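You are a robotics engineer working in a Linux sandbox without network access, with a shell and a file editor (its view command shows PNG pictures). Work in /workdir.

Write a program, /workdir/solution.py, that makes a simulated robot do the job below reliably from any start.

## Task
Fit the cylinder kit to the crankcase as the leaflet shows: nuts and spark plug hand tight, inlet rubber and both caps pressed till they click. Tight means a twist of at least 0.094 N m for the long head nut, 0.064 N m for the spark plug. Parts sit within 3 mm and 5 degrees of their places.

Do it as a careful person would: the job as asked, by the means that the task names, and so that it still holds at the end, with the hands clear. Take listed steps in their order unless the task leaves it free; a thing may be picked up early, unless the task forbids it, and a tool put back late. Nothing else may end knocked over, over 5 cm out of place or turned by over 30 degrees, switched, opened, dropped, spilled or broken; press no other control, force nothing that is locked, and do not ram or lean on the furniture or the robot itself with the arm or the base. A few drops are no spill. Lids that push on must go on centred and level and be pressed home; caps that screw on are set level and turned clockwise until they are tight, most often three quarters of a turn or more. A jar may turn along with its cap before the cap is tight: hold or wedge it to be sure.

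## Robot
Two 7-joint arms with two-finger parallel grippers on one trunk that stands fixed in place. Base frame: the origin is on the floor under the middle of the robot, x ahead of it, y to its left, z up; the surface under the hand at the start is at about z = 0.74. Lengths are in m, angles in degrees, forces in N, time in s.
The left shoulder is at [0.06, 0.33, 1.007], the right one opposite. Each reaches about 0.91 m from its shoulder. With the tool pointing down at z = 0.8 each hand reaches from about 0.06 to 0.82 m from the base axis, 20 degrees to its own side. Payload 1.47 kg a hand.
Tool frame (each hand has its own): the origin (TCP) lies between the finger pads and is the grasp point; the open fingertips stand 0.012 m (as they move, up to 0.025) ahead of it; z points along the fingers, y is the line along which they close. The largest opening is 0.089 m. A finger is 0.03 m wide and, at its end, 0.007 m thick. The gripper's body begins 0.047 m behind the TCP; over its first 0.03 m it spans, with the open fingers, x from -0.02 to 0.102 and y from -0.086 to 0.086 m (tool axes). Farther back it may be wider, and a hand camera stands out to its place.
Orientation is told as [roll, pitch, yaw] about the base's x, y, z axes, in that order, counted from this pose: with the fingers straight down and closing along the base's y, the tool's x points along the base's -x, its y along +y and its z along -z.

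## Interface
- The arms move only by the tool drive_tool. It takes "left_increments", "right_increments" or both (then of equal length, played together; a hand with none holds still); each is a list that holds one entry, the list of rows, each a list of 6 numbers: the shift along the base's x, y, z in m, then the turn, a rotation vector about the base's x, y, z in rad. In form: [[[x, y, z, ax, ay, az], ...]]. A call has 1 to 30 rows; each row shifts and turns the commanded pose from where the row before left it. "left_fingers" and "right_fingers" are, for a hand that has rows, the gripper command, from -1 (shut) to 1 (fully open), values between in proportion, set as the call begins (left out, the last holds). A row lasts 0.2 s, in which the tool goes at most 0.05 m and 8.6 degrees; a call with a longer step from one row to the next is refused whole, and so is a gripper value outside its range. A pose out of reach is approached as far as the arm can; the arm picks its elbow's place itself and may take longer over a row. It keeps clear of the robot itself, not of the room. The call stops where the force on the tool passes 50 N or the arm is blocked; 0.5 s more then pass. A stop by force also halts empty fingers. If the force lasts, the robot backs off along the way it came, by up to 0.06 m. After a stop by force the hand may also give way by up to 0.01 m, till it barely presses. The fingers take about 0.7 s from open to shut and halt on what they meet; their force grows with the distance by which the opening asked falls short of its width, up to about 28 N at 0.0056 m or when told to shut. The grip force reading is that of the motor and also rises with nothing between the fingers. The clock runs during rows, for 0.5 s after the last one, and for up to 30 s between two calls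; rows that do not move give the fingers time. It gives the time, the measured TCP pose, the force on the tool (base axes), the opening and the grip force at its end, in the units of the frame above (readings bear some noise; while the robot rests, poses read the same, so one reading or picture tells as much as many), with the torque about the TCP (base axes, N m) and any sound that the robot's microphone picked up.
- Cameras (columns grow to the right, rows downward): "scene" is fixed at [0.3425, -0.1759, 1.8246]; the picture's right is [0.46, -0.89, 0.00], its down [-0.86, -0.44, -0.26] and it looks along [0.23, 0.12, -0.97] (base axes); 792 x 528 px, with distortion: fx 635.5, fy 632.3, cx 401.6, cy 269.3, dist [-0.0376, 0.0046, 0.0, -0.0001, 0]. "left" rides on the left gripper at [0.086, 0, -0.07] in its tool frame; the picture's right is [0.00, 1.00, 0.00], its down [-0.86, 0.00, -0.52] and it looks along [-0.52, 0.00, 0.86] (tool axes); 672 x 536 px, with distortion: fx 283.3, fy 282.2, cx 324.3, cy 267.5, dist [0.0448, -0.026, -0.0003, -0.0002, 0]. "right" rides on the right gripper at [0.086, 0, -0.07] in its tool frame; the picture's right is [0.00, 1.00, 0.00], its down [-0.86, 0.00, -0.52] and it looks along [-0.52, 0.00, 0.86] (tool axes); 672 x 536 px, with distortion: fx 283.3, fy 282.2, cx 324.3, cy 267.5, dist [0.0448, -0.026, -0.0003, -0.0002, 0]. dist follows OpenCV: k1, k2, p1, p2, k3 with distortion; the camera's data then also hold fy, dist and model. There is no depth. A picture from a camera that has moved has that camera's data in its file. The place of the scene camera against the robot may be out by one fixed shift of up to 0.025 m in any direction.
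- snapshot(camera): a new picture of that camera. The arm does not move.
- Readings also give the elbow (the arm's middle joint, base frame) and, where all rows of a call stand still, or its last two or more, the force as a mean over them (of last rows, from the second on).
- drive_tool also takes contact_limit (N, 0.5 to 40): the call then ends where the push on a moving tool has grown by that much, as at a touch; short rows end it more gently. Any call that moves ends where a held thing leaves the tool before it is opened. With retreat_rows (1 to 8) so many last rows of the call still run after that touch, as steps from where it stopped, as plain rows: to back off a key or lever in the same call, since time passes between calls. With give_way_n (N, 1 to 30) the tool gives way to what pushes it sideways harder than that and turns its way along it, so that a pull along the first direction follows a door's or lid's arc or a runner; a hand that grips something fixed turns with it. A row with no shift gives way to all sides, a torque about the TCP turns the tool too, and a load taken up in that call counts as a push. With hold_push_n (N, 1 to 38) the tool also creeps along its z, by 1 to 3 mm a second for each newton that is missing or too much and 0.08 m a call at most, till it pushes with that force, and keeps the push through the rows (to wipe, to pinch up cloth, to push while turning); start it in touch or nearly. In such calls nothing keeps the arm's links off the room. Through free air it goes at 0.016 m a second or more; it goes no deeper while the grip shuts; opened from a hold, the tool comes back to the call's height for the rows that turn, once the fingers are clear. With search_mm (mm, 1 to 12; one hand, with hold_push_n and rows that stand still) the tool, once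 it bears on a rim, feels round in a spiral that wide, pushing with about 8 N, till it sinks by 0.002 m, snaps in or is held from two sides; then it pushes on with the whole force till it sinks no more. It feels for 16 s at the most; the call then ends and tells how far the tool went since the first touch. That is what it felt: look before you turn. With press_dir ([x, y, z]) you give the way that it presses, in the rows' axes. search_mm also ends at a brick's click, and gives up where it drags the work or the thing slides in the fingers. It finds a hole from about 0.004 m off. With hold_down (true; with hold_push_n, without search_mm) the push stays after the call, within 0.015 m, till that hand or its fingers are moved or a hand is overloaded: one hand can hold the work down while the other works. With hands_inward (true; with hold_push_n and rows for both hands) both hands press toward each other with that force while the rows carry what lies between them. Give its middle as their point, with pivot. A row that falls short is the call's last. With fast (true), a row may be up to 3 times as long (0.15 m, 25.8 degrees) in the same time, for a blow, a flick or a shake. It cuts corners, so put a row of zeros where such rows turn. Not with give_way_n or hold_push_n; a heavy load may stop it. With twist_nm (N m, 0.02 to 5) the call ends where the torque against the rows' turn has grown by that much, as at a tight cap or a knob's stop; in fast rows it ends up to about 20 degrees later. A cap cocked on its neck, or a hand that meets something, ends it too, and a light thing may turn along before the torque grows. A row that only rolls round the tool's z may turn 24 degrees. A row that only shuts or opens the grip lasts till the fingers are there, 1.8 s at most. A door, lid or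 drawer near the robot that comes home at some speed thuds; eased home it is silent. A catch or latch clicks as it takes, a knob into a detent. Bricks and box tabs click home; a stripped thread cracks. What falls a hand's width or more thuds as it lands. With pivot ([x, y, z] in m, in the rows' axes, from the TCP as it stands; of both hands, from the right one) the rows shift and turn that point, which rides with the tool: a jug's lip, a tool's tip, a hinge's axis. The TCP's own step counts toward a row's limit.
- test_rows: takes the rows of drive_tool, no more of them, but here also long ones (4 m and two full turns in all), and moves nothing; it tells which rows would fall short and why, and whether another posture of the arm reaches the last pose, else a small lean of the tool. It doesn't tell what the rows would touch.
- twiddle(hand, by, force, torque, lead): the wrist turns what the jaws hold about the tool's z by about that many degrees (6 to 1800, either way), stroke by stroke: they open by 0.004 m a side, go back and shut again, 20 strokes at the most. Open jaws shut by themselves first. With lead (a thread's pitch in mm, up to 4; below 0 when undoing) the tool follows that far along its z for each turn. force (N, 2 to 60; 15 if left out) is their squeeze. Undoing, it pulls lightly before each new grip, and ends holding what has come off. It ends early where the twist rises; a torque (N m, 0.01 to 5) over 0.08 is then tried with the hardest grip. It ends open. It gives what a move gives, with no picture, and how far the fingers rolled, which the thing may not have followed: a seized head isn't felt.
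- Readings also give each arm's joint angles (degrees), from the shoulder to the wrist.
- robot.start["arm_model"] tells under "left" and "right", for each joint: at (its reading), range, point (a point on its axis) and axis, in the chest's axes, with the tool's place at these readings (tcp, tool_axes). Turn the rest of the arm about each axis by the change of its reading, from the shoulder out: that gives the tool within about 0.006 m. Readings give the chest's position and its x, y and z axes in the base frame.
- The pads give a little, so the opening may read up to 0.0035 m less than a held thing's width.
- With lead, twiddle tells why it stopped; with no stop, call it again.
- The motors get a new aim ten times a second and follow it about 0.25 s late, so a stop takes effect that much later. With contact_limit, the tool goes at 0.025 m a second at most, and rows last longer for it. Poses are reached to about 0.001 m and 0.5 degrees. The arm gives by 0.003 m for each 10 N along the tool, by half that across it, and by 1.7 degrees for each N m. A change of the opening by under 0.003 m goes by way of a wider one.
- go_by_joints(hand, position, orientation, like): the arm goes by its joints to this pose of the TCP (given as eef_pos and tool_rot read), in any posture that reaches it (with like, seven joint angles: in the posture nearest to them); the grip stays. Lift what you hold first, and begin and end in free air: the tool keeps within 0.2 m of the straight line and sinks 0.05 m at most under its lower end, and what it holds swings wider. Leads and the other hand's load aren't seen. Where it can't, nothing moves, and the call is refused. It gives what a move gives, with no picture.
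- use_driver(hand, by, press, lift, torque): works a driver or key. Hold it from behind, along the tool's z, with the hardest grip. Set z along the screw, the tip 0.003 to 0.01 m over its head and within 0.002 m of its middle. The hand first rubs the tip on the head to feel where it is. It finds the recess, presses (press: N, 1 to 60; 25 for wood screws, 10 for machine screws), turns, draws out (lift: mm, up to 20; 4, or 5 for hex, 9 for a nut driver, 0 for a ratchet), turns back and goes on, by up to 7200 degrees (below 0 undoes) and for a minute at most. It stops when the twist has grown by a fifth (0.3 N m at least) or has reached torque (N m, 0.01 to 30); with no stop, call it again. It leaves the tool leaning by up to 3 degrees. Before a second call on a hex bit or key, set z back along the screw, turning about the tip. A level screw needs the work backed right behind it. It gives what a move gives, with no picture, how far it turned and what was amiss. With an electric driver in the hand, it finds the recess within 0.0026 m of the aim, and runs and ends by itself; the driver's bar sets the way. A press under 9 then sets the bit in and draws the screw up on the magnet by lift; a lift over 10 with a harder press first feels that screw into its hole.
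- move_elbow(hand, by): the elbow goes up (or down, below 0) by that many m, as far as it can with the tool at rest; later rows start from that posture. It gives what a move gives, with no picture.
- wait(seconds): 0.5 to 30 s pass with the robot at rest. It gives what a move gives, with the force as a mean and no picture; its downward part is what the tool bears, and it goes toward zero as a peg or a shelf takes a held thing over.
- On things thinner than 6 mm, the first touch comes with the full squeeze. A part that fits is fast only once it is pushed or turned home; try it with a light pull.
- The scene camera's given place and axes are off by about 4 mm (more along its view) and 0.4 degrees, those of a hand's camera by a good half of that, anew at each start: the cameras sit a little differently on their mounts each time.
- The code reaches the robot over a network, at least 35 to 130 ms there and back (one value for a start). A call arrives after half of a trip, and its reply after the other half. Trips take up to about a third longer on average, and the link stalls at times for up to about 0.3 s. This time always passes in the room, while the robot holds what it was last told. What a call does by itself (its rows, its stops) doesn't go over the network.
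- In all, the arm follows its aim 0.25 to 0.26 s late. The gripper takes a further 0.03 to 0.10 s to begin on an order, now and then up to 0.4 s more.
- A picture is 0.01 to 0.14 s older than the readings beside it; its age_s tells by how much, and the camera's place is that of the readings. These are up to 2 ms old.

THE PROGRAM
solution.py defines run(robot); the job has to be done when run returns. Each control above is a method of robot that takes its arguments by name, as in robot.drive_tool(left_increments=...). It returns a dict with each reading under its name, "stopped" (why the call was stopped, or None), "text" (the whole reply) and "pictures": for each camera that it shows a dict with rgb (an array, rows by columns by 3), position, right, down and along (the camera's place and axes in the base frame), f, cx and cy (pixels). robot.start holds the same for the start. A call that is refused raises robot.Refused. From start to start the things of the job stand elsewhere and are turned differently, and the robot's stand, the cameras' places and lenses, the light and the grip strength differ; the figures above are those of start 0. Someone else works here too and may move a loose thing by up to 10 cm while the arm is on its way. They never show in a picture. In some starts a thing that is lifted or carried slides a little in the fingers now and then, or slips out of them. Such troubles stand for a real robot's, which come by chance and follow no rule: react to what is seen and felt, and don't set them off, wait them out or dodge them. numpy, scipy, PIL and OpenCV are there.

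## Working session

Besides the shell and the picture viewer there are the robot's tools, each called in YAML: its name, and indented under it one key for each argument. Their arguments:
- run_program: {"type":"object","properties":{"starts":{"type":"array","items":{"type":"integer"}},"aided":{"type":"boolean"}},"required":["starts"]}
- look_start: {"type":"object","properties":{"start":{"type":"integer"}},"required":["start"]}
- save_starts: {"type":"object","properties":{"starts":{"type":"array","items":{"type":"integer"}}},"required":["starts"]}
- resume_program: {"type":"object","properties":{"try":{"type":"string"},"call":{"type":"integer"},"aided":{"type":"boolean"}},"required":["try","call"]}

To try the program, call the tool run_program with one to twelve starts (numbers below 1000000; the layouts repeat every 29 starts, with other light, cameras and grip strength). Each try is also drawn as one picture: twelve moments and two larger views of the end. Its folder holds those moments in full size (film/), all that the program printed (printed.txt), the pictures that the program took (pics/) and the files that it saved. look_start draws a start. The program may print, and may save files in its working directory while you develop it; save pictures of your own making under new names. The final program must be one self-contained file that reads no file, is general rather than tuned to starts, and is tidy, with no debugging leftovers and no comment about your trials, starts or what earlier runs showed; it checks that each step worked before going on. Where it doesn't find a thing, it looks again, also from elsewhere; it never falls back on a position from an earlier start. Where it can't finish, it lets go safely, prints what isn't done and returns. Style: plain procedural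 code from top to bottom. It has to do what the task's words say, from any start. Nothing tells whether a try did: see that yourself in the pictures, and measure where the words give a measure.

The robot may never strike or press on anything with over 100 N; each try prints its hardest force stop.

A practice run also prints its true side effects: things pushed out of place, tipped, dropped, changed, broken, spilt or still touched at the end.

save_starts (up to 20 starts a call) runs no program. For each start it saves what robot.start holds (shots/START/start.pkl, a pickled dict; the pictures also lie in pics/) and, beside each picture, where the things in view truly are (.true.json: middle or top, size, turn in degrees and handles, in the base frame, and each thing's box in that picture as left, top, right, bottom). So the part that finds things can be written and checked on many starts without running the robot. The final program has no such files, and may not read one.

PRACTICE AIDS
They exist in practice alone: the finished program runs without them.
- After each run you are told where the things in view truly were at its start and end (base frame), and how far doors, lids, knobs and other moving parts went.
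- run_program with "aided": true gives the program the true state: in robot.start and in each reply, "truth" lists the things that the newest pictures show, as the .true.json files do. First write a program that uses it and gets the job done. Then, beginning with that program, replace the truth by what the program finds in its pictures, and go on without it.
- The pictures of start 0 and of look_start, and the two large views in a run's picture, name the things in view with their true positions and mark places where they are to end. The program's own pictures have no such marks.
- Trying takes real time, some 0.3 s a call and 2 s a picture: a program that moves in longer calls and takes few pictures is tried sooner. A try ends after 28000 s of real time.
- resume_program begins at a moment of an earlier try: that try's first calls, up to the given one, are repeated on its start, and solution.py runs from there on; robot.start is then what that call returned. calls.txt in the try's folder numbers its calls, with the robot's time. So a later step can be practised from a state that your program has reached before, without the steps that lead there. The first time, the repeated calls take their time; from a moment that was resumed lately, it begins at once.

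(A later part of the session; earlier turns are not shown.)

```bash
cd /workdir && cat src/f_room.py src/g_survey.py
```

```text
# ---------------------------------------------------------------- room to move

CORNER, FLOOR_SIZE = np.array([0.0, -0.95]), (1200, 1800)      # the relief: heights on cells of 1 mm


def cells(points):
    index = ((points[..., :2] - CORNER) / MM + 0.5).astype(int)
    return index[..., 0].clip(0, FLOOR_SIZE[0] - 1), index[..., 1].clip(0, FLOOR_SIZE[1] - 1)


def patches(item):
    """For each hull of the thing, the cells that it covers and its top on them."""
    if item.relief is None:
        item.relief = []
        for planes, corners in zip(item.body.hulls, item.body.corners):
            i, j = cells(corners)
            window = np.s_[i.min():i.max() + 1, j.min():j.max() + 1]
            x, y = np.ogrid[window]
            top, bottom = corners[:, 2].max(), corners[:, 2].min()
            for nx, ny, nz, d in planes:
                level = (d - nx * (CORNER[0] + x * MM) - ny * (CORNER[1] + y * MM)) / (nz if abs(nz) > 1e-6 else 1e-6)
                top, bottom = (np.minimum(top, level), bottom) if nz >= -1e-6 else (top, np.maximum(bottom, level))
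            item.relief.append((window, np.where(top >= bottom, top, 0).astype(np.float32)))
    return item.relief


def relief(*skip):
    """The height of all that stands on and round the table."""
    heights = np.full(FLOOR_SIZE, TABLE, np.float32)
    if WORLD.table:
        wall, basket = cells(np.array([[0, WORLD.table.right + 0.015], [0, WORLD.table.left + 0.04]]))[1]
        heights[:, :wall], heights[:, basket:] = 3, TABLE + 0.11
    for item in everything():
        if not any(item is other for other in skip):
            for window, top in patches(item):
                np.maximum(heights[window], top, out=heights[window])
    return heights


def widened(heights, by):
    shape = cv2.MORPH_ELLIPSE if by < 8 else cv2.MORPH_RECT
    return cv2.dilate(heights, cv2.getStructuringElement(shape, (2 * by + 1,) * 2))


def skyline(by):
    """The widened relief, with room above the table for a part that stands where it is not known to."""
    return np.maximum(widened(relief(), by), TABLE + 0.07)


def headroom(heights, T, points):
    """By how much the points, carried by each of the poses T, stay above the heights."""
    world = points @ np.swapaxes(T[..., :3, :3], -1, -2) + T[..., None, :3, 3]
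    return (world[..., 2] - heights[cells(world)]).min(-1)


def skin(boxes, pace):
    """Points on the faces of the boxes."""
    points = []
    for low, high in boxes:
        grid = np.stack(np.meshgrid(*[np.linspace(a, b, int((b - a) / pace) + 2) for a, b in zip(low, high)]), -1)
        points.append(grid[((grid == low) | (grid == high)).any(-1)])
    return np.vstack(points)


def hand_points(hand, width):
    """A rough skin of the hand and of what it holds."""
    points, load = skin(gripper_boxes(width), 0.025), LOAD[hand]
    return np.vstack([points, carry(load.T, np.vstack(load.item.shape.corners))]) if load else points


def strain(hand, T):
    """0 for poses that the arm takes with ease, 1 at the limit of its reach, of a joint or of its side of the table."""
    joints, stretch, _, wrist = posture(hand, T)
    near = np.linalg.norm((wrist - SHOULDER[hand])[..., :2], axis=-1)
    across = np.maximum(-SIDE[hand] * wrist[..., 1], -SIDE[hand] * T[..., 1, 3] - 0.05)
    return np.max([(stretch - 0.605) / 0.03, (0.2 - near) / 0.07, (np.abs(joints[..., 6]) - 125) / 30,
                   (np.abs(joints[..., 4]) - 70) / 45, (25 - joints[..., 5]) / 17, (joints[..., 5] - 125) / 25,
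                   (across - 0.05) / 0.15, 0 * stretch], 0)


def bearings(hand, T):
    """A pose of the tool as seen from the shoulder: distance, azimuth, height, lean (two parts) and yaw."""
    offset = T[:3, 3] - SHOULDER[hand]
    axes = turn(Z, -heading(offset)) @ T[:3, :3]
    lean = unit(np.cross(-Z, axes[:, 2])) * angle(-Z, axes[:, 2])
    yaw = heading(-(Rotation.from_rotvec(-lean, degrees=True).as_matrix() @ axes)[:, 0]) % 360
    return np.array([np.hypot(*offset[:2]), heading(offset), T[2, 3], lean[0], lean[1], yaw])


def from_bearings(hand, b):
    about_z = lambda degrees: Rotation.from_rotvec(degrees[:, None] * Z, degrees=True)
    lean = Rotation.from_rotvec(np.c_[b[:, 3:5], 0 * b[:, 0]], degrees=True)
    T = np.tile(np.eye(4), (len(b), 1, 1))
    T[:, :3, :3] = (about_z(b[:, 1]) * lean * about_z(b[:, 5])).as_matrix() @ DOWN
    T[:, :3, 3] = np.c_[about_z(b[:, 1]).apply(X)[:, :2] * b[:, :1] + SHOULDER[hand][:2], b[:, 2]]
    return T


def between(a, b):
    """Bearings from a to b, a row of the drive apart."""
    step = b - a
    length = np.linalg.norm([step[0], np.radians(step[1]) * max(a[0], b[0]), step[2]])
    swing = np.linalg.norm([step[3], step[4], step[1] + step[5]])
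    return np.linspace(a, b, int(max(length / 0.04, swing / 7.5)) + 2)


def route(hand, *stops):
    """Poses through the stops (bearings), leaning outward wherever the arm would else be too short."""
    path = np.vstack([stops[:1]] + [between(a, b)[1:] for a, b in zip(stops, stops[1:]) if np.abs(a - b).max() > 1e-6])
    for _ in range(25):
        short = posture(hand, from_bearings(hand, path))[1] > 0.637
        if short.any():
            path[short, 4] -= 1.5
    return from_bearings(hand, path)


def follow(hand, poses, width=None):
    rows = [row for a, b in zip([tool(hand), *poses], poses) for row in steps_between(a, b, 0.047)]
    return not drive(hand, rows + STILL, width)


def travel(hand, goal, width=None):
    """Takes the hand up as far as needed, across, and down to the goal. A wide swing is made joint by joint
    and nearly upright, which keeps the elbow from wandering."""
    start, end = bearings(hand, tool(hand)), bearings(hand, goal)
    swing = np.abs(end - start)[[1, 5]].sum() > 50
    tops = np.array([start, start, end, end])
    if swing:
        tops[1:3, 3:5] *= 20 / np.maximum(np.linalg.norm(tops[1:3, 3:5], axis=1, keepdims=True), 20)
    heights, points = skyline(30 if swing else 15), hand_points(hand, max(opening(hand), width or 0))
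    heights[heights > 2] = TABLE
    across = route(hand, *tops)
    lack = (0.03 if swing else 0.015) - headroom(heights, across, points)
    tops[:, 2] = np.maximum(tops[:, 2], (across[:, 2, 3] + lack)[lack > 0].max(initial=0))
    if swing:
        up, down = route(hand, start, *tops[:2])[1:], route(hand, *tops[2:], end)
        there = ((not len(up) or follow(hand, up)) and (jump(hand, down[0]) or follow(hand, route(hand, *tops[1:3])))
                 and follow(hand, [*down[1:-1], goal], width))
    else:
        there = follow(hand, [*route(hand, start, *tops, end)[1:-1], goal], width)
    if not there or not arrived(hand, goal):
        raise Trouble(f'the {hand} hand did not get where it should')


def arrived(hand, goal):
    miss = difference(goal, tool(hand))
    return np.linalg.norm(miss[:3]) < 12 * MM and np.linalg.norm(miss[3:]) < np.radians(4)


def parking(hand):
    return pose([0.28, SIDE[hand] * 0.44, 1.12], turn(Z, SIDE[hand] * 110) @ DOWN)


def looking(point, yaw, elevation, distance):
    """The pose of the tool from which its camera looks at the point, clear of the fingers."""
    axes = turn(Z, yaw) @ turn(Y, elevation - 68) @ DOWN
    sight = turn(Z, yaw) @ turn(Y, elevation) @ X
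    return pose(point - distance * sight - axes @ CAMERA_MOUNT[:3, 3], axes)


def viewpoints(hand, points, elevation, distance, skip=None):
    """The poses from which the hand sees most of the points; from farther off if there are none so near."""
    point = points.mean(0)
    heights, body, screens = skyline(20), hand_points(hand, WIDE), screens_for(point, skip)
    for farther in (0, 0.04, 0.09, 0.15):
        poses = np.array([looking(point, yaw, elevation, distance + farther) for yaw in range(0, 360, 15)])
        poses = poses[(headroom(heights, poses, body) > 0.01) & (strain(hand, poses) < 0.9)]
        if len(poses) > 2:
            break
    shown = np.array([np.mean(~hidden(points, carry(T, CAMERA_MOUNT[:3, 3]), screens)) for T in poses])
    return list(poses[shown >= 0.8 * shown.max(initial=0)])


def look_from(hand, T):
    travel(hand, T, WIDE)
    return prepare(photograph(hand))
# ---------------------------------------------------------------- looking round

CRANKCASE_SEEN = {}                                            # the crankcase's pose as each hand measures it
OVERVIEWS = (((0, 0), 0), ((-0.04, 0.07), -25), ((0.04, -0.06), 20))      # shift and swing of the cameras


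def use(hand):
    """Makes room for that hand."""
    other = 'left' if hand == 'right' else 'right'
    if not arrived(other, parking(other)):
        travel(other, parking(other))


def take_stand():
    """Brings both arms into the posture in which they work."""
    for hand in SHOULDER:
        glide(hand, shifted(tool(hand), max(1.12 - tool(hand)[2, 3], 0) * Z), width=WIDE)
        if not jump(hand, parking(hand)):
            travel(hand, parking(hand))


def overview(shift=(0, 0), swing=0):
    """Pictures of the whole table, four by each hand."""
    views = []
    for hand, side in SIDE.items():
        use(hand)
        for x, y, yaw in ((0.40, 0.36, 70), (0.40, 0.08, 45), (0.64, 0.12, 170), (0.64, 0.36, 180)):
            eye = np.array([x + shift[0], side * (y + shift[1]), 1.09])
            axes = turn(Z, side * (yaw + swing)) @ turn(Y, 15) @ DOWN
            views.append(look_from(hand, pose(eye - axes @ CAMERA_MOUNT[:3, 3], axes)))
    return views


def calibrate(hand, views):
    """Measures how the hand's camera sits on its mount: on the crankcase or, if that is far off, on the hand's board."""
    use(hand)
    target = WORLD.fixtures['crankcase']
    if bearings(hand, target.T)[0] > 0.66:
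        target = WORLD.fixtures.get(hand + ' board', target)
    point, views = carry(target.T, [0.01, 0, 0.02]), [v for v in views if v.hand == hand]
    for share, elevation in ((0.02, 50), (0.35, 70), (0.65, 45), (0.98, 60)):
        poses = sorted(viewpoints(hand, point[None], elevation, 0.2, target), key=lambda T: posture(hand, T)[0][6])
        if poses:
            views.append(look_from(hand, poses[int(share * len(poses))]))
    fit(target.shape, target.T, views, (5, 5, 1, 0.2, 0.2, 3), (8, 6, 4, 3, 2, 1.5, 1, 1, 1), calibrate=True)
    found = fit(CRANKCASE, WORLD.fixtures['crankcase'].T, views, (5, 5, 1, 0.2, 0.2, 3), (6, 4, 3, 2, 1.5, 1, 1))
    CRANKCASE_SEEN[hand] = found.T
    WORLD.fixtures['crankcase'] = thing('crankcase', CRANKCASE, found.T, found.score)
    return views


def survey():
    """Finds the crankcase, what stands round it and the parts."""
    views = []
    for shift, swing in OVERVIEWS:
        views += overview(shift, swing)
        crankcase = find_crankcase(views)
        if crankcase:
            break
    else:
        raise Trouble('the crankcase was not found')
    WORLD.fixtures['crankcase'] = crankcase
    find_surroundings(views)
    views = calibrate('right', views) + calibrate('left', views)
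    for name, item in WORLD.fixtures.items():
        WORLD.fixtures[name] = fit_fixture(name, item.shape, [item.T], views)
    find_parts(views)


def close_views(hand, points, yaw, distance, skip=None, elevations=(50, 68, 40, 30)):
    """Two pictures of the points from different sides, the second nearer to that yaw of the hand."""
    views = []
    for aside, elevation in zip((95, 45, 70, 0), elevations):
        poses = viewpoints(hand, np.reshape(points, (-1, 3)), elevation, distance, skip) if len(views) < 2 else []
        if poses:
            wanted = yaw + (aside if yaw < 180 else -aside)
            with suppress(Trouble):
                views.append(look_from(hand, min(poses, key=lambda T: abs(bearings(hand, T)[5] - wanted))))
    return views


def search(name):
    """Looks for a missing part: round the place where it went missing, then all over the table."""
    views = []
    if WORLD.lost:
        (hand, point), WORLD.lost = WORLD.lost, None
        use(hand)
        for yaw in (190, 350):
            views += close_views(hand, np.r_[point[:2], BOARD], yaw, 0.28)
    for shift, swing in OVERVIEWS[::-1]:
        if views:
            find_parts(views)
        if not missing(name):
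            return
        views += overview(shift, swing)
    WORLD.mistaken.clear()
    find_parts(views)
```

```bash
cd /workdir && cat src/h_plan.py src/i_handle.py
```

```text
# ---------------------------------------------------------------- choosing hand and hold

SPARE = 8 * MM                                                 # how much wider than a part the fingers are opened


def reliefs(*skip):
    heights = relief(*skip)
    return [widened(heights, by) for by in (1, 5, 12)]


@lru_cache(None)
def hand_skin(width):
    """Fine points on the fingers, both open and holding, and coarser ones on the rest of the hand."""
    shut, wide = gripper_boxes(width + 2 * MM), gripper_boxes(min(width + SPARE, WIDE))
    return skin([*shut[:2], *wide[:4]], 3 * MM), skin(wide[4:], 9 * MM)


def room(maps, tools, width):
    """For poses of the tool: by how much the hand clears everything, and a cost for passing close by."""
    fingers, rest = hand_skin(width)
    clear = np.minimum(headroom(maps[0], tools, fingers), headroom(maps[1], tools, rest) - 2 * MM)
    raised = moved(tools, np.maximum(-clear, 0)[:, None] * Z)
    return clear, 0.6 * (headroom(maps[1], raised, fingers) < -MM) + 0.6 * (headroom(maps[2], raised, rest) < 5 * MM)


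def moved(tools, by):
    """The poses, each shifted by its own vector or all by the same."""
    tools = tools.copy()
    tools[:, :3, 3] += by
    return tools


def arm_cost(hand, *tools):
    """What the poses ask of the arm; infinite where it cannot take them all."""
    worst = np.max([strain(hand, T) for T in tools], 0)
    return np.where(worst < 1, worst ** 2 + angle(tools[0][:, :3, 2], -Z) / 40, np.inf)


def spun(T, period):
    return np.array([T @ pose(axes=turn(Z, a)) for a in range(0, 360, period)])


def approach(kind, hold):
    """From how far back the fingers come to the part."""
    nearest = carry(inverse(hold.tool), np.vstack(kind.shape.corners))[:, 2].min()
    return min(fingertip(hold.width) - nearest + 12 * MM, 0.06)


def cheapest(costs, poses):
    return Record(cost=costs.min(), T=poses[costs.argmin()])


def ways_at(kind, poses, maps, wanted=None):
    """For each hand and hold, the best of those poses of the part for taking it up or setting it down."""
    ways = {}
    for hand, (i, hold) in product(SHOULDER, enumerate(kind.holds)):
        if wanted is None or (hand, i) in wanted:
            tools = poses @ hold.tool
            before = [moved(tools, -share * approach(kind, hold) * tools[:, :3, 2]) for share in (0.5, 1)]
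            costs = arm_cost(hand, tools, before[1], moved(tools, 0.025 * Z)) + hold.cost
            fair = np.flatnonzero(np.isfinite(costs) & (np.abs(tools[:, 2, 1]) < 0.45))
            if len(fair):
                (clear, close), *others = (room(maps, T[fair], hold.width) for T in (tools, *before))
                clear = np.min([clear] + [c for c, _ in others], 0)
                costs = np.where(clear > 0.1 * MM, costs[fair] + close + np.maximum(2 - clear / MM, 0), np.inf)
                if np.isfinite(costs.min()):
                    ways[hand, i] = cheapest(costs, poses[fair])
    return ways


def ways_in(step, holds, *skip):
    """For each hand and hold, the best way to put the part in, and how far above its seat it has to be let go."""
    kind, maps, ways = KINDS[step.name], reliefs(*skip), {}
    spins = spun(step.seat, ROUND if step.thread else kind.symmetry)
    for hand, (i, hold) in product(SHOULDER, enumerate(holds)):
        tools = WORLD.fixtures['crankcase'].T @ spins @ hold.tool
        costs = arm_cost(hand, tools, moved(tools, (step.entry + 3 * MM) * Z))
        if step.thread:
            costs += np.abs(posture(hand, tools)[0][:, 6]) / 150 if hold.straight else np.inf
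        fair = np.flatnonzero(np.isfinite(costs))
        if len(fair):
            clear, close = room(maps, tools[fair], hold.width)
            rise = np.maximum(MM - clear, 0)
            costs = np.where(rise <= step.drop, costs[fair] + close + rise / 0.05 + (rise > step.entry - MM), np.inf)
            if np.isfinite(costs.min()):
                ways[hand, i] = cheapest(costs, spins[fair])
                ways[hand, i].rise = rise[costs.argmin()]
    return ways


def best_pair(first, second):
    """The hand and hold with which a part is best taken in the first way and left in the second."""
    plans = [Record(hand=key[0], index=key[1], take=first[key], leave=second[key],
                    cost=first[key].cost + second[key].cost) for key in first if key in second]
    return min(plans, key=lambda plan: plan.cost, default=None)


def free_spots(kind, heights, most=7):
    """Places on the table or a board with room all round, the nearest to the crankcase first."""
    heights, table = heights[::4, ::4], WORLD.table
    spots = np.dstack([*(CORNER[:, None, None] + np.indices(heights.shape) * 4 * MM), heights])
    inside = on_table(spots) & (spots[..., 0] > table.front + 0.02) & (spots[..., 1] < table.left - 0.02)
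    space = 4 * MM * np.max([cv2.distanceTransform(np.uint8(inside & (np.abs(heights - level) < 1.5 * MM)), cv2.DIST_L2, 5)
                             for level in (TABLE, BOARD)], 0) - 0.7 * kind.size
    reach = np.max([np.linalg.norm(spots[..., :2] - SHOULDER[hand][:2], axis=-1) for hand in SHOULDER], 0)
    far = np.linalg.norm(spots[..., :2] - WORLD.fixtures['crankcase'].T[:2, 3], axis=-1)
    answer = (1 + 12 * np.minimum(space, 0.05) - 3 * np.maximum(reach - 0.66, 0) - far / 2) * (space > 8 * MM)
    return [spots[cell] for cell in peaks(answer, 0.06, most, 0)]


def ways_down(item, spot, maps, wanted):
    """The ways to set the part down on the spot, upright if it stands safely."""
    kind = KINDS[item.name]
    rests = kind.rests[:1] if kind.stands else kind.rests[1:]
    poses = [resting(kind.shape, turn(Z, yaw) @ rest @ turn(Z, flip), spot) for rest in rests
             for flip in ((0,) if kind.stands else (0, 180)) for yaw in range(0, 360, 15)]
    return ways_at(kind, np.array(poses), maps, wanted)


def plan_for(item, ways, tried):
    """How to take the part next: straight to its place if that can be done well, else by way of a free spot.
    What has been tried before costs more, and so does a hand that has yet to look at the part."""
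    kind, maps = KINDS[item.name], reliefs(item)
    takes = ways_at(kind, spun(item.T, kind.symmetry), maps)
    for (hand, i), way in takes.items():
        way.cost += 0.5 * tried[hand, i] + 0.3 * tried[hand] + 0.5 * (not seen_by(hand, item))
    plans = [best_pair(takes, ways)]
    if plans[0]:
        plans[0].direct = True
    if takes and (not plans[0] or plans[0].cost > 5):
        for spot in free_spots(kind, relief(item)):
            plan = best_pair(takes, ways_down(item, spot, maps, takes))
            if plan:
                onward = best_pair(ways_at(kind, spun(plan.leave.T, kind.symmetry), maps, ways), ways)
                plan.direct, plan.cost = False, plan.cost + 2 + (onward.cost if onward else 20)
                plans.append(plan)
    best = min(filter(None, plans), key=lambda plan: plan.cost, default=None)
    if best:
        best.item, best.hold = item, kind.holds[best.index]
    return best


def seen_by(hand, item):
    return any(view.hand == hand for view in item.views)
# ---------------------------------------------------------------- taking up and setting down

SQUEEZE = 6.5 * MM                                             # how far inside a part's width the fingers are sent


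def forget(item):
    WORLD.loose = [other for other in WORLD.loose if other is not item]


def measured(item, views):
    """The part as the views show it, near where it was last seen. One that barely seems to lean stands level."""
    kind, screens = KINDS[item.name], screens_for(middle(item), item)
    spin = 0.01 if kind.symmetry == ROUND else 8
    found = fit(kind.shape, item.T, views, (3, 3, 3, 6, 6, spin), screens=screens, axes=item.T[:3, :3])
    if angle(found.T[:3, 2], Z) < (7 if kind.size < 0.03 else 2.5):
        level = pose(found.T[:3, 3], turn(Z, heading(found.T[:3, 0])))
        found = fit(kind.shape, level, views, (3, 3, 3, 0.01, 0.01, spin), (2, 1.5, 1, 1), screens)
    return rated(item.name, found, views)


def look_closely(plan):
    """Measures the part afresh. If it is not clearly where it was, whatever is most like it nearby takes its place."""
    item, hand, point = plan.item, plan.hand, middle(plan.item)
    use(hand)
    views = close_views(hand, point, bearings(hand, plan.take.T @ plan.hold.tool)[5], 0.18, item)
    if not views:
        raise Trouble(f'the {item.name} cannot be seen from near by')
    forget(item)
    found = [measured(item, views), candidate(item.name, point, views)]
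    if max(other.score for other in found if other) < 0.4:
        found += [candidate(item.name, spot, views) for spot in seeds(item.name, views, list(map(unexplained, views)), 5)]
    known = len(WORLD.loose)
    accept([measured(other, views) for other in found if other and other.score > 0.1])
    for other in WORLD.loose[known:]:
        other.views = views if np.linalg.norm(middle(other) - point) < 0.04 else []
    if len(WORLD.loose) == known:
        WORLD.mistaken.append(item)
        WORLD.lost = hand, point


def line_up(hand, goal, back, **options):
    """Comes to the goal from back, in stages. Each corrects a smaller share of what is amiss,
    so that the arm's scatter averages out."""
    for stage in range(4):
        here = tool(hand)
        miss = difference(shifted(goal, back * (1 - stage / 4)), here)
        aim = shifted(nudged(here, miss / (stage + 1)), -back / 4)
        if drive(hand, steps_between(here, aim, 3 * MM) + STILL, **options):
            break


def lower(hand, depth, push, pace=MM):
    """Goes straight down; tells whether a push of that force stopped it."""
    rows = max(round(depth / pace), 1)
    return bool(drive(hand, [np.r_[-depth / rows * Z, 0, 0, 0]] * rows + STILL, contact_limit=push))


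def lift(hand, height):
    glide(hand, shifted(tool(hand), height * Z), 0.008)


def holding(hand):
    return abs(opening(hand) - LOAD[hand].hold.width + MM) < 4 * MM


def take_up(plan):
    """Takes the part as planned, after a last look at it from just behind."""
    item, hand, hold = plan.item, plan.hand, plan.hold
    grip, back = inverse(item.T) @ plan.take.T @ hold.tool, approach(KINDS[item.name], hold)
    use(hand)
    travel(hand, item.T @ grip @ pose([0, 0, -back]), min(hold.width + SPARE, WIDE))
    view, views, item.views = prepare(photograph(hand)), item.views, []
    seen, screens = measured(item, [*views, view]), screens_for(middle(item), item)
    if best_views([view], middle(item), screens) and not still_there(seen, view, screens):
        raise Trouble(f'the {item.name} is no longer where it was')
    goal = seen.T @ grip
    line_up(hand, goal, -back * goal[:3, 2], contact_limit=5)
    off = difference(inverse(tool(hand)) @ goal, np.eye(4))
    if np.linalg.norm(off[:3]) > 2.5 * MM:
        glide(hand, goal @ pose([0, 0, -back]), 0.008)
        raise Trouble(f'the fingers met something on their way to the {item.name}')
    set_fingers(hand, hold.width - SQUEEZE)
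    off = difference(inverse(tool(hand)) @ goal, np.eye(4)) * [1, 0, 1, 0, 1, 0]
    LOAD[hand] = Record(item=item, hold=hold, T=nudged(np.eye(4), off) @ inverse(hold.tool), origin=goal @ inverse(hold.tool))
    if not holding(hand):
        LOAD[hand] = None
        set_fingers(hand, hold.width + SPARE)
        glide(hand, goal @ pose([0, 0, -back]), 0.008)
        raise Trouble(f'the fingers missed the {item.name}')
    forget(item)
    lift(hand, 0.025)


def still_there(item, view, screens):
    return rated(item.name, fit(item.shape, item.T, [view], (0.3,) * 6, (1.5, 1), screens), [view]).score > 0.1


def held(hand):
    """The pose of the part in the hand."""
    return tool(hand) @ LOAD[hand].T


def check_load(hand):
    """Measures from a picture how far the part has slid or swung between the pads. Gives the picture."""
    load, view = LOAD[hand], photograph(hand)
    if not holding(hand):
        raise Trouble('the part slipped from the fingers')
    pads = tool(hand) @ pose([0, 0, fingertip(load.hold.width) - 5 * MM])
    own = inverse(pads) @ held(hand)
    shape, across = placed(load.item.shape, own), unit(np.cross(pads[:3, 1], Z))
    axes, screens = np.c_[across, pads[:3, 1], np.cross(across, pads[:3, 1])], screens_for(held(hand)[:3, 3])
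    firm = fit(shape, pads, [view], (0.15, 0.15, 0.4, 0.1, 0.1, 0.1), (1.5, 1, 1), screens, axes)
    moves = [pose(-slid * MM * pads[2, :3]) for slid in (0, 2.5, 5, 7.5, 10)] + [pose(axes=turn(Y, a)) for a in (-12, -6, 6, 12)]
    loose = max((fit(shape, pads @ move, [view], (0.4, 0.15, 2, 0.2, 3, 0.2), (2, 1.5, 1, 1, 1), screens, axes) for move in moves),
                key=lambda found: found.evidence)
    slid, swung = pads[2, 3] - loose.T[2, 3], angle(loose.T[:3, 2], pads[:3, 2])
    if loose.evidence > 1.15 * max(firm.evidence, 0) + 4 and (slid > 0.7 * MM or slid < -2 * MM or swung > 3):
        load.T = inverse(tool(hand)) @ loose.T @ own
    return view


def let_go(hand):
    """Opens the fingers and draws them up clear of the part."""
    load = LOAD[hand]
    tips = carry(tool(hand), box_corners(gripper_boxes(load.hold.width)[:2]))[..., 2].min()
    top = carry(held(hand), np.vstack(load.item.shape.corners))[:, 2].max()
    LOAD[hand] = None
    set_fingers(hand, min(load.hold.width + SPARE, WIDE))
    lift(hand, min(top - tips + 0.012, 0.045))


def set_down(hand, T):
    """Sets the part down, feeling for what it is to stand on."""
    item = LOAD[hand].item
    travel(hand, shifted(T, 0.03 * Z) @ inverse(LOAD[hand].T))
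    check_load(hand)
    line_up(hand, shifted(T, 6 * MM * Z) @ inverse(LOAD[hand].T), 0.024 * Z, contact_limit=5)
    lower(hand, 8 * MM, 3)
    WORLD.loose.append(thing(item.name, item.shape, held(hand)))
    let_go(hand)


def free_hands():
    """After trouble: puts what a hand still holds back where it came from, and notes where a part went missing."""
    for hand in LOAD:
        for _ in range(2):
            if LOAD[hand] and holding(hand):
                with suppress(Trouble):
                    set_down(hand, LOAD[hand].origin)
        if LOAD[hand]:
            WORLD.lost = hand, held(hand)[:3, 3]
            with suppress(Trouble):
                if holding(hand):
                    lower(hand, 0.3, 4, 3 * MM)
                    let_go(hand)
            LOAD[hand] = None
```

```bash
cd /workdir && cat src/j_insert.py src/k_main.py hook.py lg.py
```

```text
# ---------------------------------------------------------------- putting a part in

HOVER = 12 * MM                                                # how far over its first touch a part is lined up


def seat_of(step, hand, view=None):
    """The part's place as that hand measures it: on the crankcase, in line with the part that guides it."""
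    crankcase = CRANKCASE_SEEN[hand]
    guide = next((item for item in WORLD.fitted if item.name == step.guide), None)
    if not guide:
        return crankcase @ step.seat
    T = crankcase @ guide.on_crankcase
    if view:
        screens = [*screens_for(T[:3, 3], guide), *placed(LOAD[hand].item.shape, held(hand)).hulls]
        T = fit(guide.shape, T, [view], (0.3, 0.3, 0.05, 0.05, 0.05, 0.5), (2, 1.5, 1, 1), screens).T
    return shifted(crankcase @ step.seat, (T[:3, 3] - crankcase[:3, 3]) * [1, 1, 0])


def feel_in(hand, push):
    """Feels round for the hole under a part that bears on a rim; tells whether the part is then held in it."""
    return 'sank' in (drive(hand, 3 * STILL, hold_push_n=max(push, 4), search_mm=3, press_dir=[0, 0, -1]) or '')


def sink(hand, step, seat, rise):
    """Lowers the part till it is that far over its seat or bears there, feeling its way where it catches.
    Tells whether it is in."""
    height = lambda: held(hand)[2, 3] - seat[2, 3]
    end = rise if rise and not step.thread else rise - 2.5 * MM
    far_enough = max(rise + (2.8 if step.clicks else 1.1) * MM, min(step.drop, step.entry - 4 * MM))
    for _ in range(3):
        for level, pace, more in ((step.entry - 4 * MM, MM, 0), (end + 0.018, 2.5 * MM, 5), (end, MM, 2)):
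            depth = height() - max(level, end)
            if depth > 0.5 * MM and lower(hand, depth, step.push + more, pace):
                break
        if height() < far_enough:
            return True
        before, caught = height(), feel_in(hand, step.push)
        if height() < far_enough or height() > before - MM:
            break
    return height() < max(far_enough, step.entry + (1 if caught else -3) * MM)


def centre_over(hand, seat, play):
    """Bobs the hand until the part comes to rest right over its seat."""
    for _ in range(8):
        miss = (seat - held(hand))[:3, 3] * [1, 1, 0]
        if np.linalg.norm(miss) > play:
            drive(hand, [np.r_[0.4 * miss + 1.5 * MM * Z, 0, 0, 0], np.r_[-1.5 * MM * Z, 0, 0, 0]] + STILL)


def screw_in(hand, thread):
    """Turns the part until the twist is reached. One that gets tight far too soon is taken off again."""
    rolled = 0
    for _ in range(5):
        reply = call('twiddle', hand=hand, by=1800, lead=thread.pitch, force=15, torque=thread.twist)
        rolled += reply['fingers rolled']
        if 'torque asked for' in (reply['stopped'] or ''):
            if rolled / 360 * thread.pitch * MM > 3.5 * MM:
                return True
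            call('twiddle', hand=hand, by=-min(rolled + 720, 1800), lead=-thread.pitch, force=25)
            raise Trouble('the thread did not run freely')
    return False


def put_in(step, plan):
    """Takes the held part to its place and fits it. Tells whether it was felt or heard to be fast there."""
    hand, load = plan.hand, LOAD[plan.hand]
    spin = inverse(step.seat) @ plan.leave.T
    travel(hand, shifted(seat_of(step, hand) @ spin, (step.entry + HOVER) * Z) @ inverse(load.T))
    seat = seat_of(step, hand, check_load(hand)) @ spin
    if angle((load.T @ load.hold.tool)[:3, 2], Z) > (4 if step.thread else 10):
        raise Trouble(f'the {step.name} has swung between the fingers')
    line_up(hand, shifted(seat, (step.entry + 2 * MM) * Z) @ inverse(load.T), (HOVER - 2 * MM) * Z, contact_limit=6)
    ROBOT.clicked = False
    if not sink(hand, step, seat, step.thread.start if step.thread else plan.leave.rise):
        raise Trouble(f'the {step.name} does not go in')
    if step.play or plan.leave.rise > step.entry:
        centre_over(hand, seat, step.play or 0.4 * MM)
    for _ in range(2):
        if step.clicks and not ROBOT.clicked:
            lower(hand, 6 * MM, 16)
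    tight = screw_in(hand, step.thread) if step.thread else True
    let_go(hand)
    return ROBOT.clicked if step.clicks else tight


def press_home(step, item):
    """Presses the part from above with shut fingers."""
    presses = hold(0, np.vstack(item.shape.corners)[:, 2].max() / MM, (0, 15, 25), spins=range(0, 180, 30))
    ways = ways_in(step, presses, item)
    if not ways:
        raise Trouble(f'the {step.name} cannot be pressed from above')
    hand, i = min(ways, key=lambda key: ways[key].cost)
    top = seat_of(step, hand) @ inverse(step.seat) @ ways[hand, i].T @ presses[i].tool
    use(hand)
    travel(hand, shifted(top, 0.025 * Z), 0)
    line_up(hand, shifted(top, 0.01 * Z), 0.015 * Z, contact_limit=6)
    lower(hand, 0.025, 22)
    lift(hand, 0.025)


def sighted(step, seat, views):
    """The best fit of the part at or over its place."""
    kind, screens = KINDS[step.name], screens_for(seat[:3, 3])
    heights = np.arange(0, min(step.entry, 12 * MM) + MM, 3 * MM)
    guesses = [shifted(seat, height * Z) @ pose(axes=turn(Z, yaw))
               for height in heights for yaw in ((0, 20, 40) if step.thread else (0,))]
    return max((fit(kind.shape, T, views, (0.5, 0.5, 2, 3, 3, 4), (2, 1.5, 1, 1, 1), screens) for T in guesses),
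               key=lambda found: found.evidence)


def seated(step, found, seat):
    high = abs(found.T[2, 3] - seat[2, 3]) > (2.5 if step.thread else 2) * MM
    return found.score > 0.18 and not high and angle(found.T[:3, 2], Z) < 4.5


def inspect(step, hand):
    """Looks at the part's place: from where the hand is and, as long as there is doubt, from other sides."""
    seat, kind = seat_of(step, hand), KINDS[step.name]
    points = carry(seat, kind.shape.edges[::len(kind.shape.edges) // 60 + 1, :3])
    views = [prepare(photograph(hand))]
    found = sighted(step, seat, views)
    for yaw, sure in ((bearings(hand, tool(hand))[5], 0.4), (190, 0.18)):
        if not seated(step, found, seat) or found.score < sure:
            views += close_views(hand, points, yaw, 0.17, elevations=(55, 70, 45, 35))
            found = sighted(step, seat, views)
    item = thing(step.name, kind.shape, found.T, found.score)
    item.seated, item.on_crankcase = seated(step, found, seat), inverse(CRANKCASE_SEEN[hand]) @ found.T
    return item
# ---------------------------------------------------------------- the job

def choose(step, tried):
    """The best plan for any loose part of the kind that the step needs."""
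    ways = ways_in(step, KINDS[step.name].holds)
    plans = [plan_for(item, ways, tried) for item in WORLD.loose if item.name == step.name]
    if not any(plans):
        raise Trouble(f'no {step.name} was found that can be taken up')
    return min(filter(None, plans), key=lambda plan: plan.cost)


def confirm(step, hand, fast):
    """Tells whether the part is home. One that is at its place but not home counts as loose again."""
    item = inspect(step, hand)
    if item.seated and step.clicks and not fast:
        press_home(step, item)
        fast = True
    if item.seated and (fast or not step.thread):
        WORLD.fitted.append(item)
        return True
    if item.score > 0.25:
        WORLD.loose.append(item)
    else:
        WORLD.lost = hand, item.T[:3, 3]
    return False


def advance(step, tried):
    """Does the next thing that the step needs; tells whether that completed it."""
    if WORLD.lost and np.linalg.norm((WORLD.lost[1] - seat_of(step, WORLD.lost[0])[:3, 3])[:2]) < 0.03:
        (hand, _), WORLD.lost = WORLD.lost, None
        if confirm(step, hand, False):
            return True
    if missing(step.name):
        search(step.name)
    plan = choose(step, tried)
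    try:
        if not seen_by(plan.hand, plan.item):
            look_closely(plan)
            return False
        tried[plan.hand, plan.index] += 1
        take_up(plan)
        if plan.direct:
            return confirm(step, plan.hand, put_in(step, plan))
        set_down(plan.hand, plan.leave.T)
        return False
    except Trouble:
        tried[plan.hand] += 1
        raise


def fit_part(step):
    tried = Counter()
    for _ in range(14):
        try:
            if advance(step, tried):
                return
        except Trouble as trouble:
            print(f'{step.name}: {trouble}; trying again')
            free_hands()
    raise Trouble(f'the {step.name} could not be fitted')


def run(robot):
    ROBOT.link, ROBOT.now = robot, robot.start
    try:
        take_stand()
        survey()
        for step in STEPS:
            fit_part(step)
        for step, item in zip(STEPS, WORLD.fitted):
            if step.clicks and ROBOT.popped and step.name != 'inlet rubber':
                press_home(step, item)
    except Trouble as trouble:
        print(f'Stopped: {trouble}. Not fitted:', ', '.join(step.name for step in STEPS[len(WORLD.fitted):]))
    for hand in SHOULDER:
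        with suppress(Trouble):
            travel(hand, parking(hand))

# ---- development hooks (not part of the solution)
import pickle, time, re
np.set_printoptions(precision=1,suppress=True,linewidth=200)
DEV=Record(f=None,n=0,tag='',save=True,calls=0)
def log(*a):
    if DEV.f is None: DEV.f=open('log.txt','w')
    print('%4.0f'%(ROBOT.now.get('clock',0) if ROBOT.now else 0),*a,file=DEV.f,flush=True)
def show(T): return '%s y%.0f t%.1f'%(np.round(T[:3,3]*1000,1),heading(T[:3,0]),angle(T[:3,2],Z))
def mmdeg(d): return d*np.repeat([1000,57.3],3)
def _wrap(name):
    def deco(f):
        orig=globals()[name]; globals()[name]=lambda *a,**k: f(orig,*a,**k)
    return deco
def _bare(i): return Record(name=i.name,T=i.T,score=i.score,on_crankcase=getattr(i,'on_crankcase',None))
def _state():
    return dict(fixtures={k:_bare(v) for k,v in WORLD.fixtures.items()},loose=[_bare(i) for i in WORLD.loose],fitted=[_bare(i) for i in WORLD.fitted],table=WORLD.table,mount=dict(MOUNT_ERROR),seen=dict(CRANKCASE_SEEN),tints=dict(TINTS),calls=DEV.calls)
@_wrap('photograph')
def _(o,hand):
    view=o(hand); DEV.n+=1; DEV.calls+=1; view.name='%03d'%DEV.n
    ok,jpg=cv2.imencode('.png',view.rgb.astype(np.uint8),[cv2.IMWRITE_PNG_COMPRESSION,1]); L=LOAD[hand]
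    st=_state(); st.pop('tints')
    pickle.dump(dict(png=jpg,hand=hand,given=view.given,focal=view.focal,centre=view.centre,dist=view.dist,width=opening(hand),mount=MOUNT_ERROR[hand],tag=DEV.tag,state=st,load=L and (L.item.name,L.T,L.hold)),open(view.name+'.pkl','wb'))
    return view
@_wrap('call')
def _(o,control,**a):
    DEV.calls+=1; open('last.txt','w').write('%s %d %s %s'%(time.ctime(),DEV.calls,control,a))
    try: return o(control,**a)
    finally:
        t=ROBOT.now['text']; st=ROBOT.now['stopped']; h=re.findall(r'heard: [^\n]*',t)
        if h or (st and 'as much as was asked' not in st and 'search_mm' not in a and control!='twiddle'): log('   !',control,h,(st or '')[:110])
        if control=='twiddle': log('   twiddle',ROBOT.now.get('fingers rolled'),ROBOT.now.get('strokes'),(st or '')[:70],'z %.1f'%((tool(a['hand'])[2,3]-DECK)*1000))
@_wrap('travel')
def _(o,hand,goal,width=None):
    try: o(hand,goal,width)
    finally:
        j,st,el,wr=posture(hand,tool(hand)); e=np.array(ROBOT.now[hand+'_elbow'])-el; m=difference(goal,tool(hand))
        if np.linalg.norm(e)>0.12 or ROBOT.now['stopped'] or not arrived(hand,goal):
            log('   travel',hand,(goal[:3,3]*1000).round(),'miss',mmdeg(m),'elbow off %.0f'%(np.linalg.norm(e)*1000),np.array(ROBOT.now[hand+'_joint angles']).round(),j.round())
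@_wrap('survey')
def _(o):
    o(); log('survey',' '.join('%s %.2f'%(k[:5],v.score) for k,v in WORLD.fixtures.items()),'|',' '.join('%s %.0f'%(i.name.split()[-1][:4],i.score*100) for i in WORLD.loose),'| missing',[n for n in KINDS if missing(n)],'| L-R',mmdeg(difference(CRANKCASE_SEEN['left'],CRANKCASE_SEEN['right']))[[0,1,2,5]])
@_wrap('search')
def _(o,name):
    n=DEV.n; o(name); log('  search',name,'views',n+1,DEV.n,'missing',[n for n in KINDS if missing(n)])
@_wrap('fit_part')
def _(o,step):
    k=[i for i,s in enumerate(STEPS) if s is step][0]; log('==',k,step.name,'call',DEV.calls); pickle.dump(_state(),open('state%02d.pk'%k,'wb')); o(step)
@_wrap('look_closely')
def _(o,plan):
    o(plan); new=[i for i in WORLD.loose if i.name==plan.item.name][-1:]
    log('  look',plan.hand[0],'#%d'%DEV.n,'was %.2f'%plan.item.score,*['now %.2f %s moved %s'%(i.score,show(i.T),(middle(i)-middle(plan.item))*1000) for i in new],'LOST' if WORLD.lost else '')
@_wrap('still_there')
def _(o,item,view,screens):
    DEV.still=rated(item.name, fit(item.shape, item.T, [view], (0.3,) * 6, (1.5, 1), screens), [view]).score; return o(item,view,screens)
@_wrap('take_up')
def _(o,plan):
    DEV.still=-1; h=plan.hand; tl=lambda T: angle((T@plan.hold.tool)[:3,2],-Z)
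    log('  plan',h[0],'hold',plan.index,'cost %.1f tilt %.0f>%.0f'%(plan.cost,tl(plan.take.T),tl(plan.leave.T)),'rise %.0f'%(plan.leave.rise*1e3) if plan.direct else 'STAGE '+show(plan.leave.T))
    try: o(plan)
    finally:
        L=LOAD[h]; log('  take #%d still %.2f w %.1f'%(DEV.n,DEV.still,opening(h)*1000),*(['shift',(L.origin[:3,3]-plan.take.T[:3,3])*1000,'off',mmdeg(difference(L.T@L.hold.tool,np.eye(4)))[[0,2,4]]] if L else []))
@_wrap('check_load')
def _(o,hand):
    a=LOAD[hand].T; v=o(hand)
    if a is not LOAD[hand].T: log('  load #%d SLID'%DEV.n,mmdeg(difference(LOAD[hand].T,a))[[0,1,2,4]],'w %.1f'%(opening(hand)*1000))
    return v
@_wrap('seat_of')
def _(o,step,hand,view=None):
    T=o(step,hand,view)
    if view:
        DEV.seat=T
    return T
def _where(hand):
    return '%s F %s'%((held(hand)[:3,3]-DEV.seat[:3,3])*1000,force(hand)) if LOAD[hand] and hasattr(DEV,'seat') else ''
@_wrap('lower')
def _(o,hand,depth,push,pace=MM):
    r=o(hand,depth,push,pace); log('   lower %.0f'%(depth*1000),'STOP' if r else '',_where(hand)); return r
@_wrap('feel_in')
def _(o,hand,push):
    r=o(hand,push); log('   feel',_where(hand),(ROBOT.now['stopped'] or '')[30:70]); return r
@_wrap('centre_over')
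def _(o,hand,seat,play):
    n=DEV.calls; o(hand,seat,play); log('   centre',DEV.calls-n,_where(hand))
@_wrap('press_home')
def _(o,step,item):
    log('  PRESS',step.name); o(step,item)
@_wrap('sighted')
def _(o,step,seat,views):
    f=o(step,seat,views); log('  sight #%d n%d %.2f'%(DEV.n,len(views),f.score),(f.T[:3,3]-seat[:3,3])*1000,'tilt %.1f'%angle(f.T[:3,2],Z),'ok' if seated(step,f,seat) else 'NOT SEATED'); return f
@_wrap('put_in')
def _(o,step,plan):
    r=o(step,plan)
    if not r: log('  NOT FAST')
    return r
_print=print
def print(*a,**k):
    if 'file' not in k: log('PRINT',*a)
    else: _print(*a,**k)
def restore(path):
    s=pickle.load(open(path,'rb')); shapes={'crankcase':CRANKCASE,'left board':LEFT_BOARD,'right board':RIGHT_BOARD,'leaflet':LEAFLET,**{k:v.shape for k,v in KINDS.items()}}
    def full(b):
        t=thing(b.name,shapes[b.name],b.T,b.score); t.on_crankcase=b.on_crankcase; return t
    WORLD.fixtures={k:full(v) for k,v in s['fixtures'].items()}; WORLD.loose=list(map(full,s['loose'])); WORLD.fitted=list(map(full,s['fitted'])); WORLD.table=s['table']
    MOUNT_ERROR.update(s['mount']); CRANKCASE_SEEN.update(s['seen']); TINTS.update(s['tints']); DEV.calls=s['calls']
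# compact view of run logs: python3 lg.py RUN [start...] ; shows only steps with something unusual unless -a
import sys,glob,re,os
args=[a for a in sys.argv[1:] if a[0]!='-']; run=args[0]
for d in sorted(glob.glob(f'runs/{run}_start*'),key=lambda d:int(d.split('start')[1])):
    s=d.split('start')[1]
    if args[1:] and s not in args[1:]: continue
    L=open(d+'/log.txt').read().split('\n'); blocks=[[]]
    for l in L:
        if ' == ' in l: blocks.append([])
        if l: blocks[-1].append(l)
    print(f'##### {s} (layout {int(s)%29}) steps {len(blocks)-1}', '' if len(blocks)<2 else blocks[-1][-1][:5])
    for b in blocks:
        t='\n'.join(b)
        if b is blocks[0]:
            if 'missing []' not in t or len(b)>1 or '-a' in sys.argv: print(t[:700])
        elif '-a' in sys.argv or re.search(r'PRINT|PRESS|pop|thud|crack|NOT FAST|travel|search|LOST|! \w+ \[\]',t) or ('NOT SEATED' in b[-1]) or t.count(' plan ')>2 or ('-s' in sys.argv and 'STAGE' in t):
            print('\n'.join(l[:170] for l in (b if len(b)<=40 else b[:30]+['...']+b[-6:])))
```

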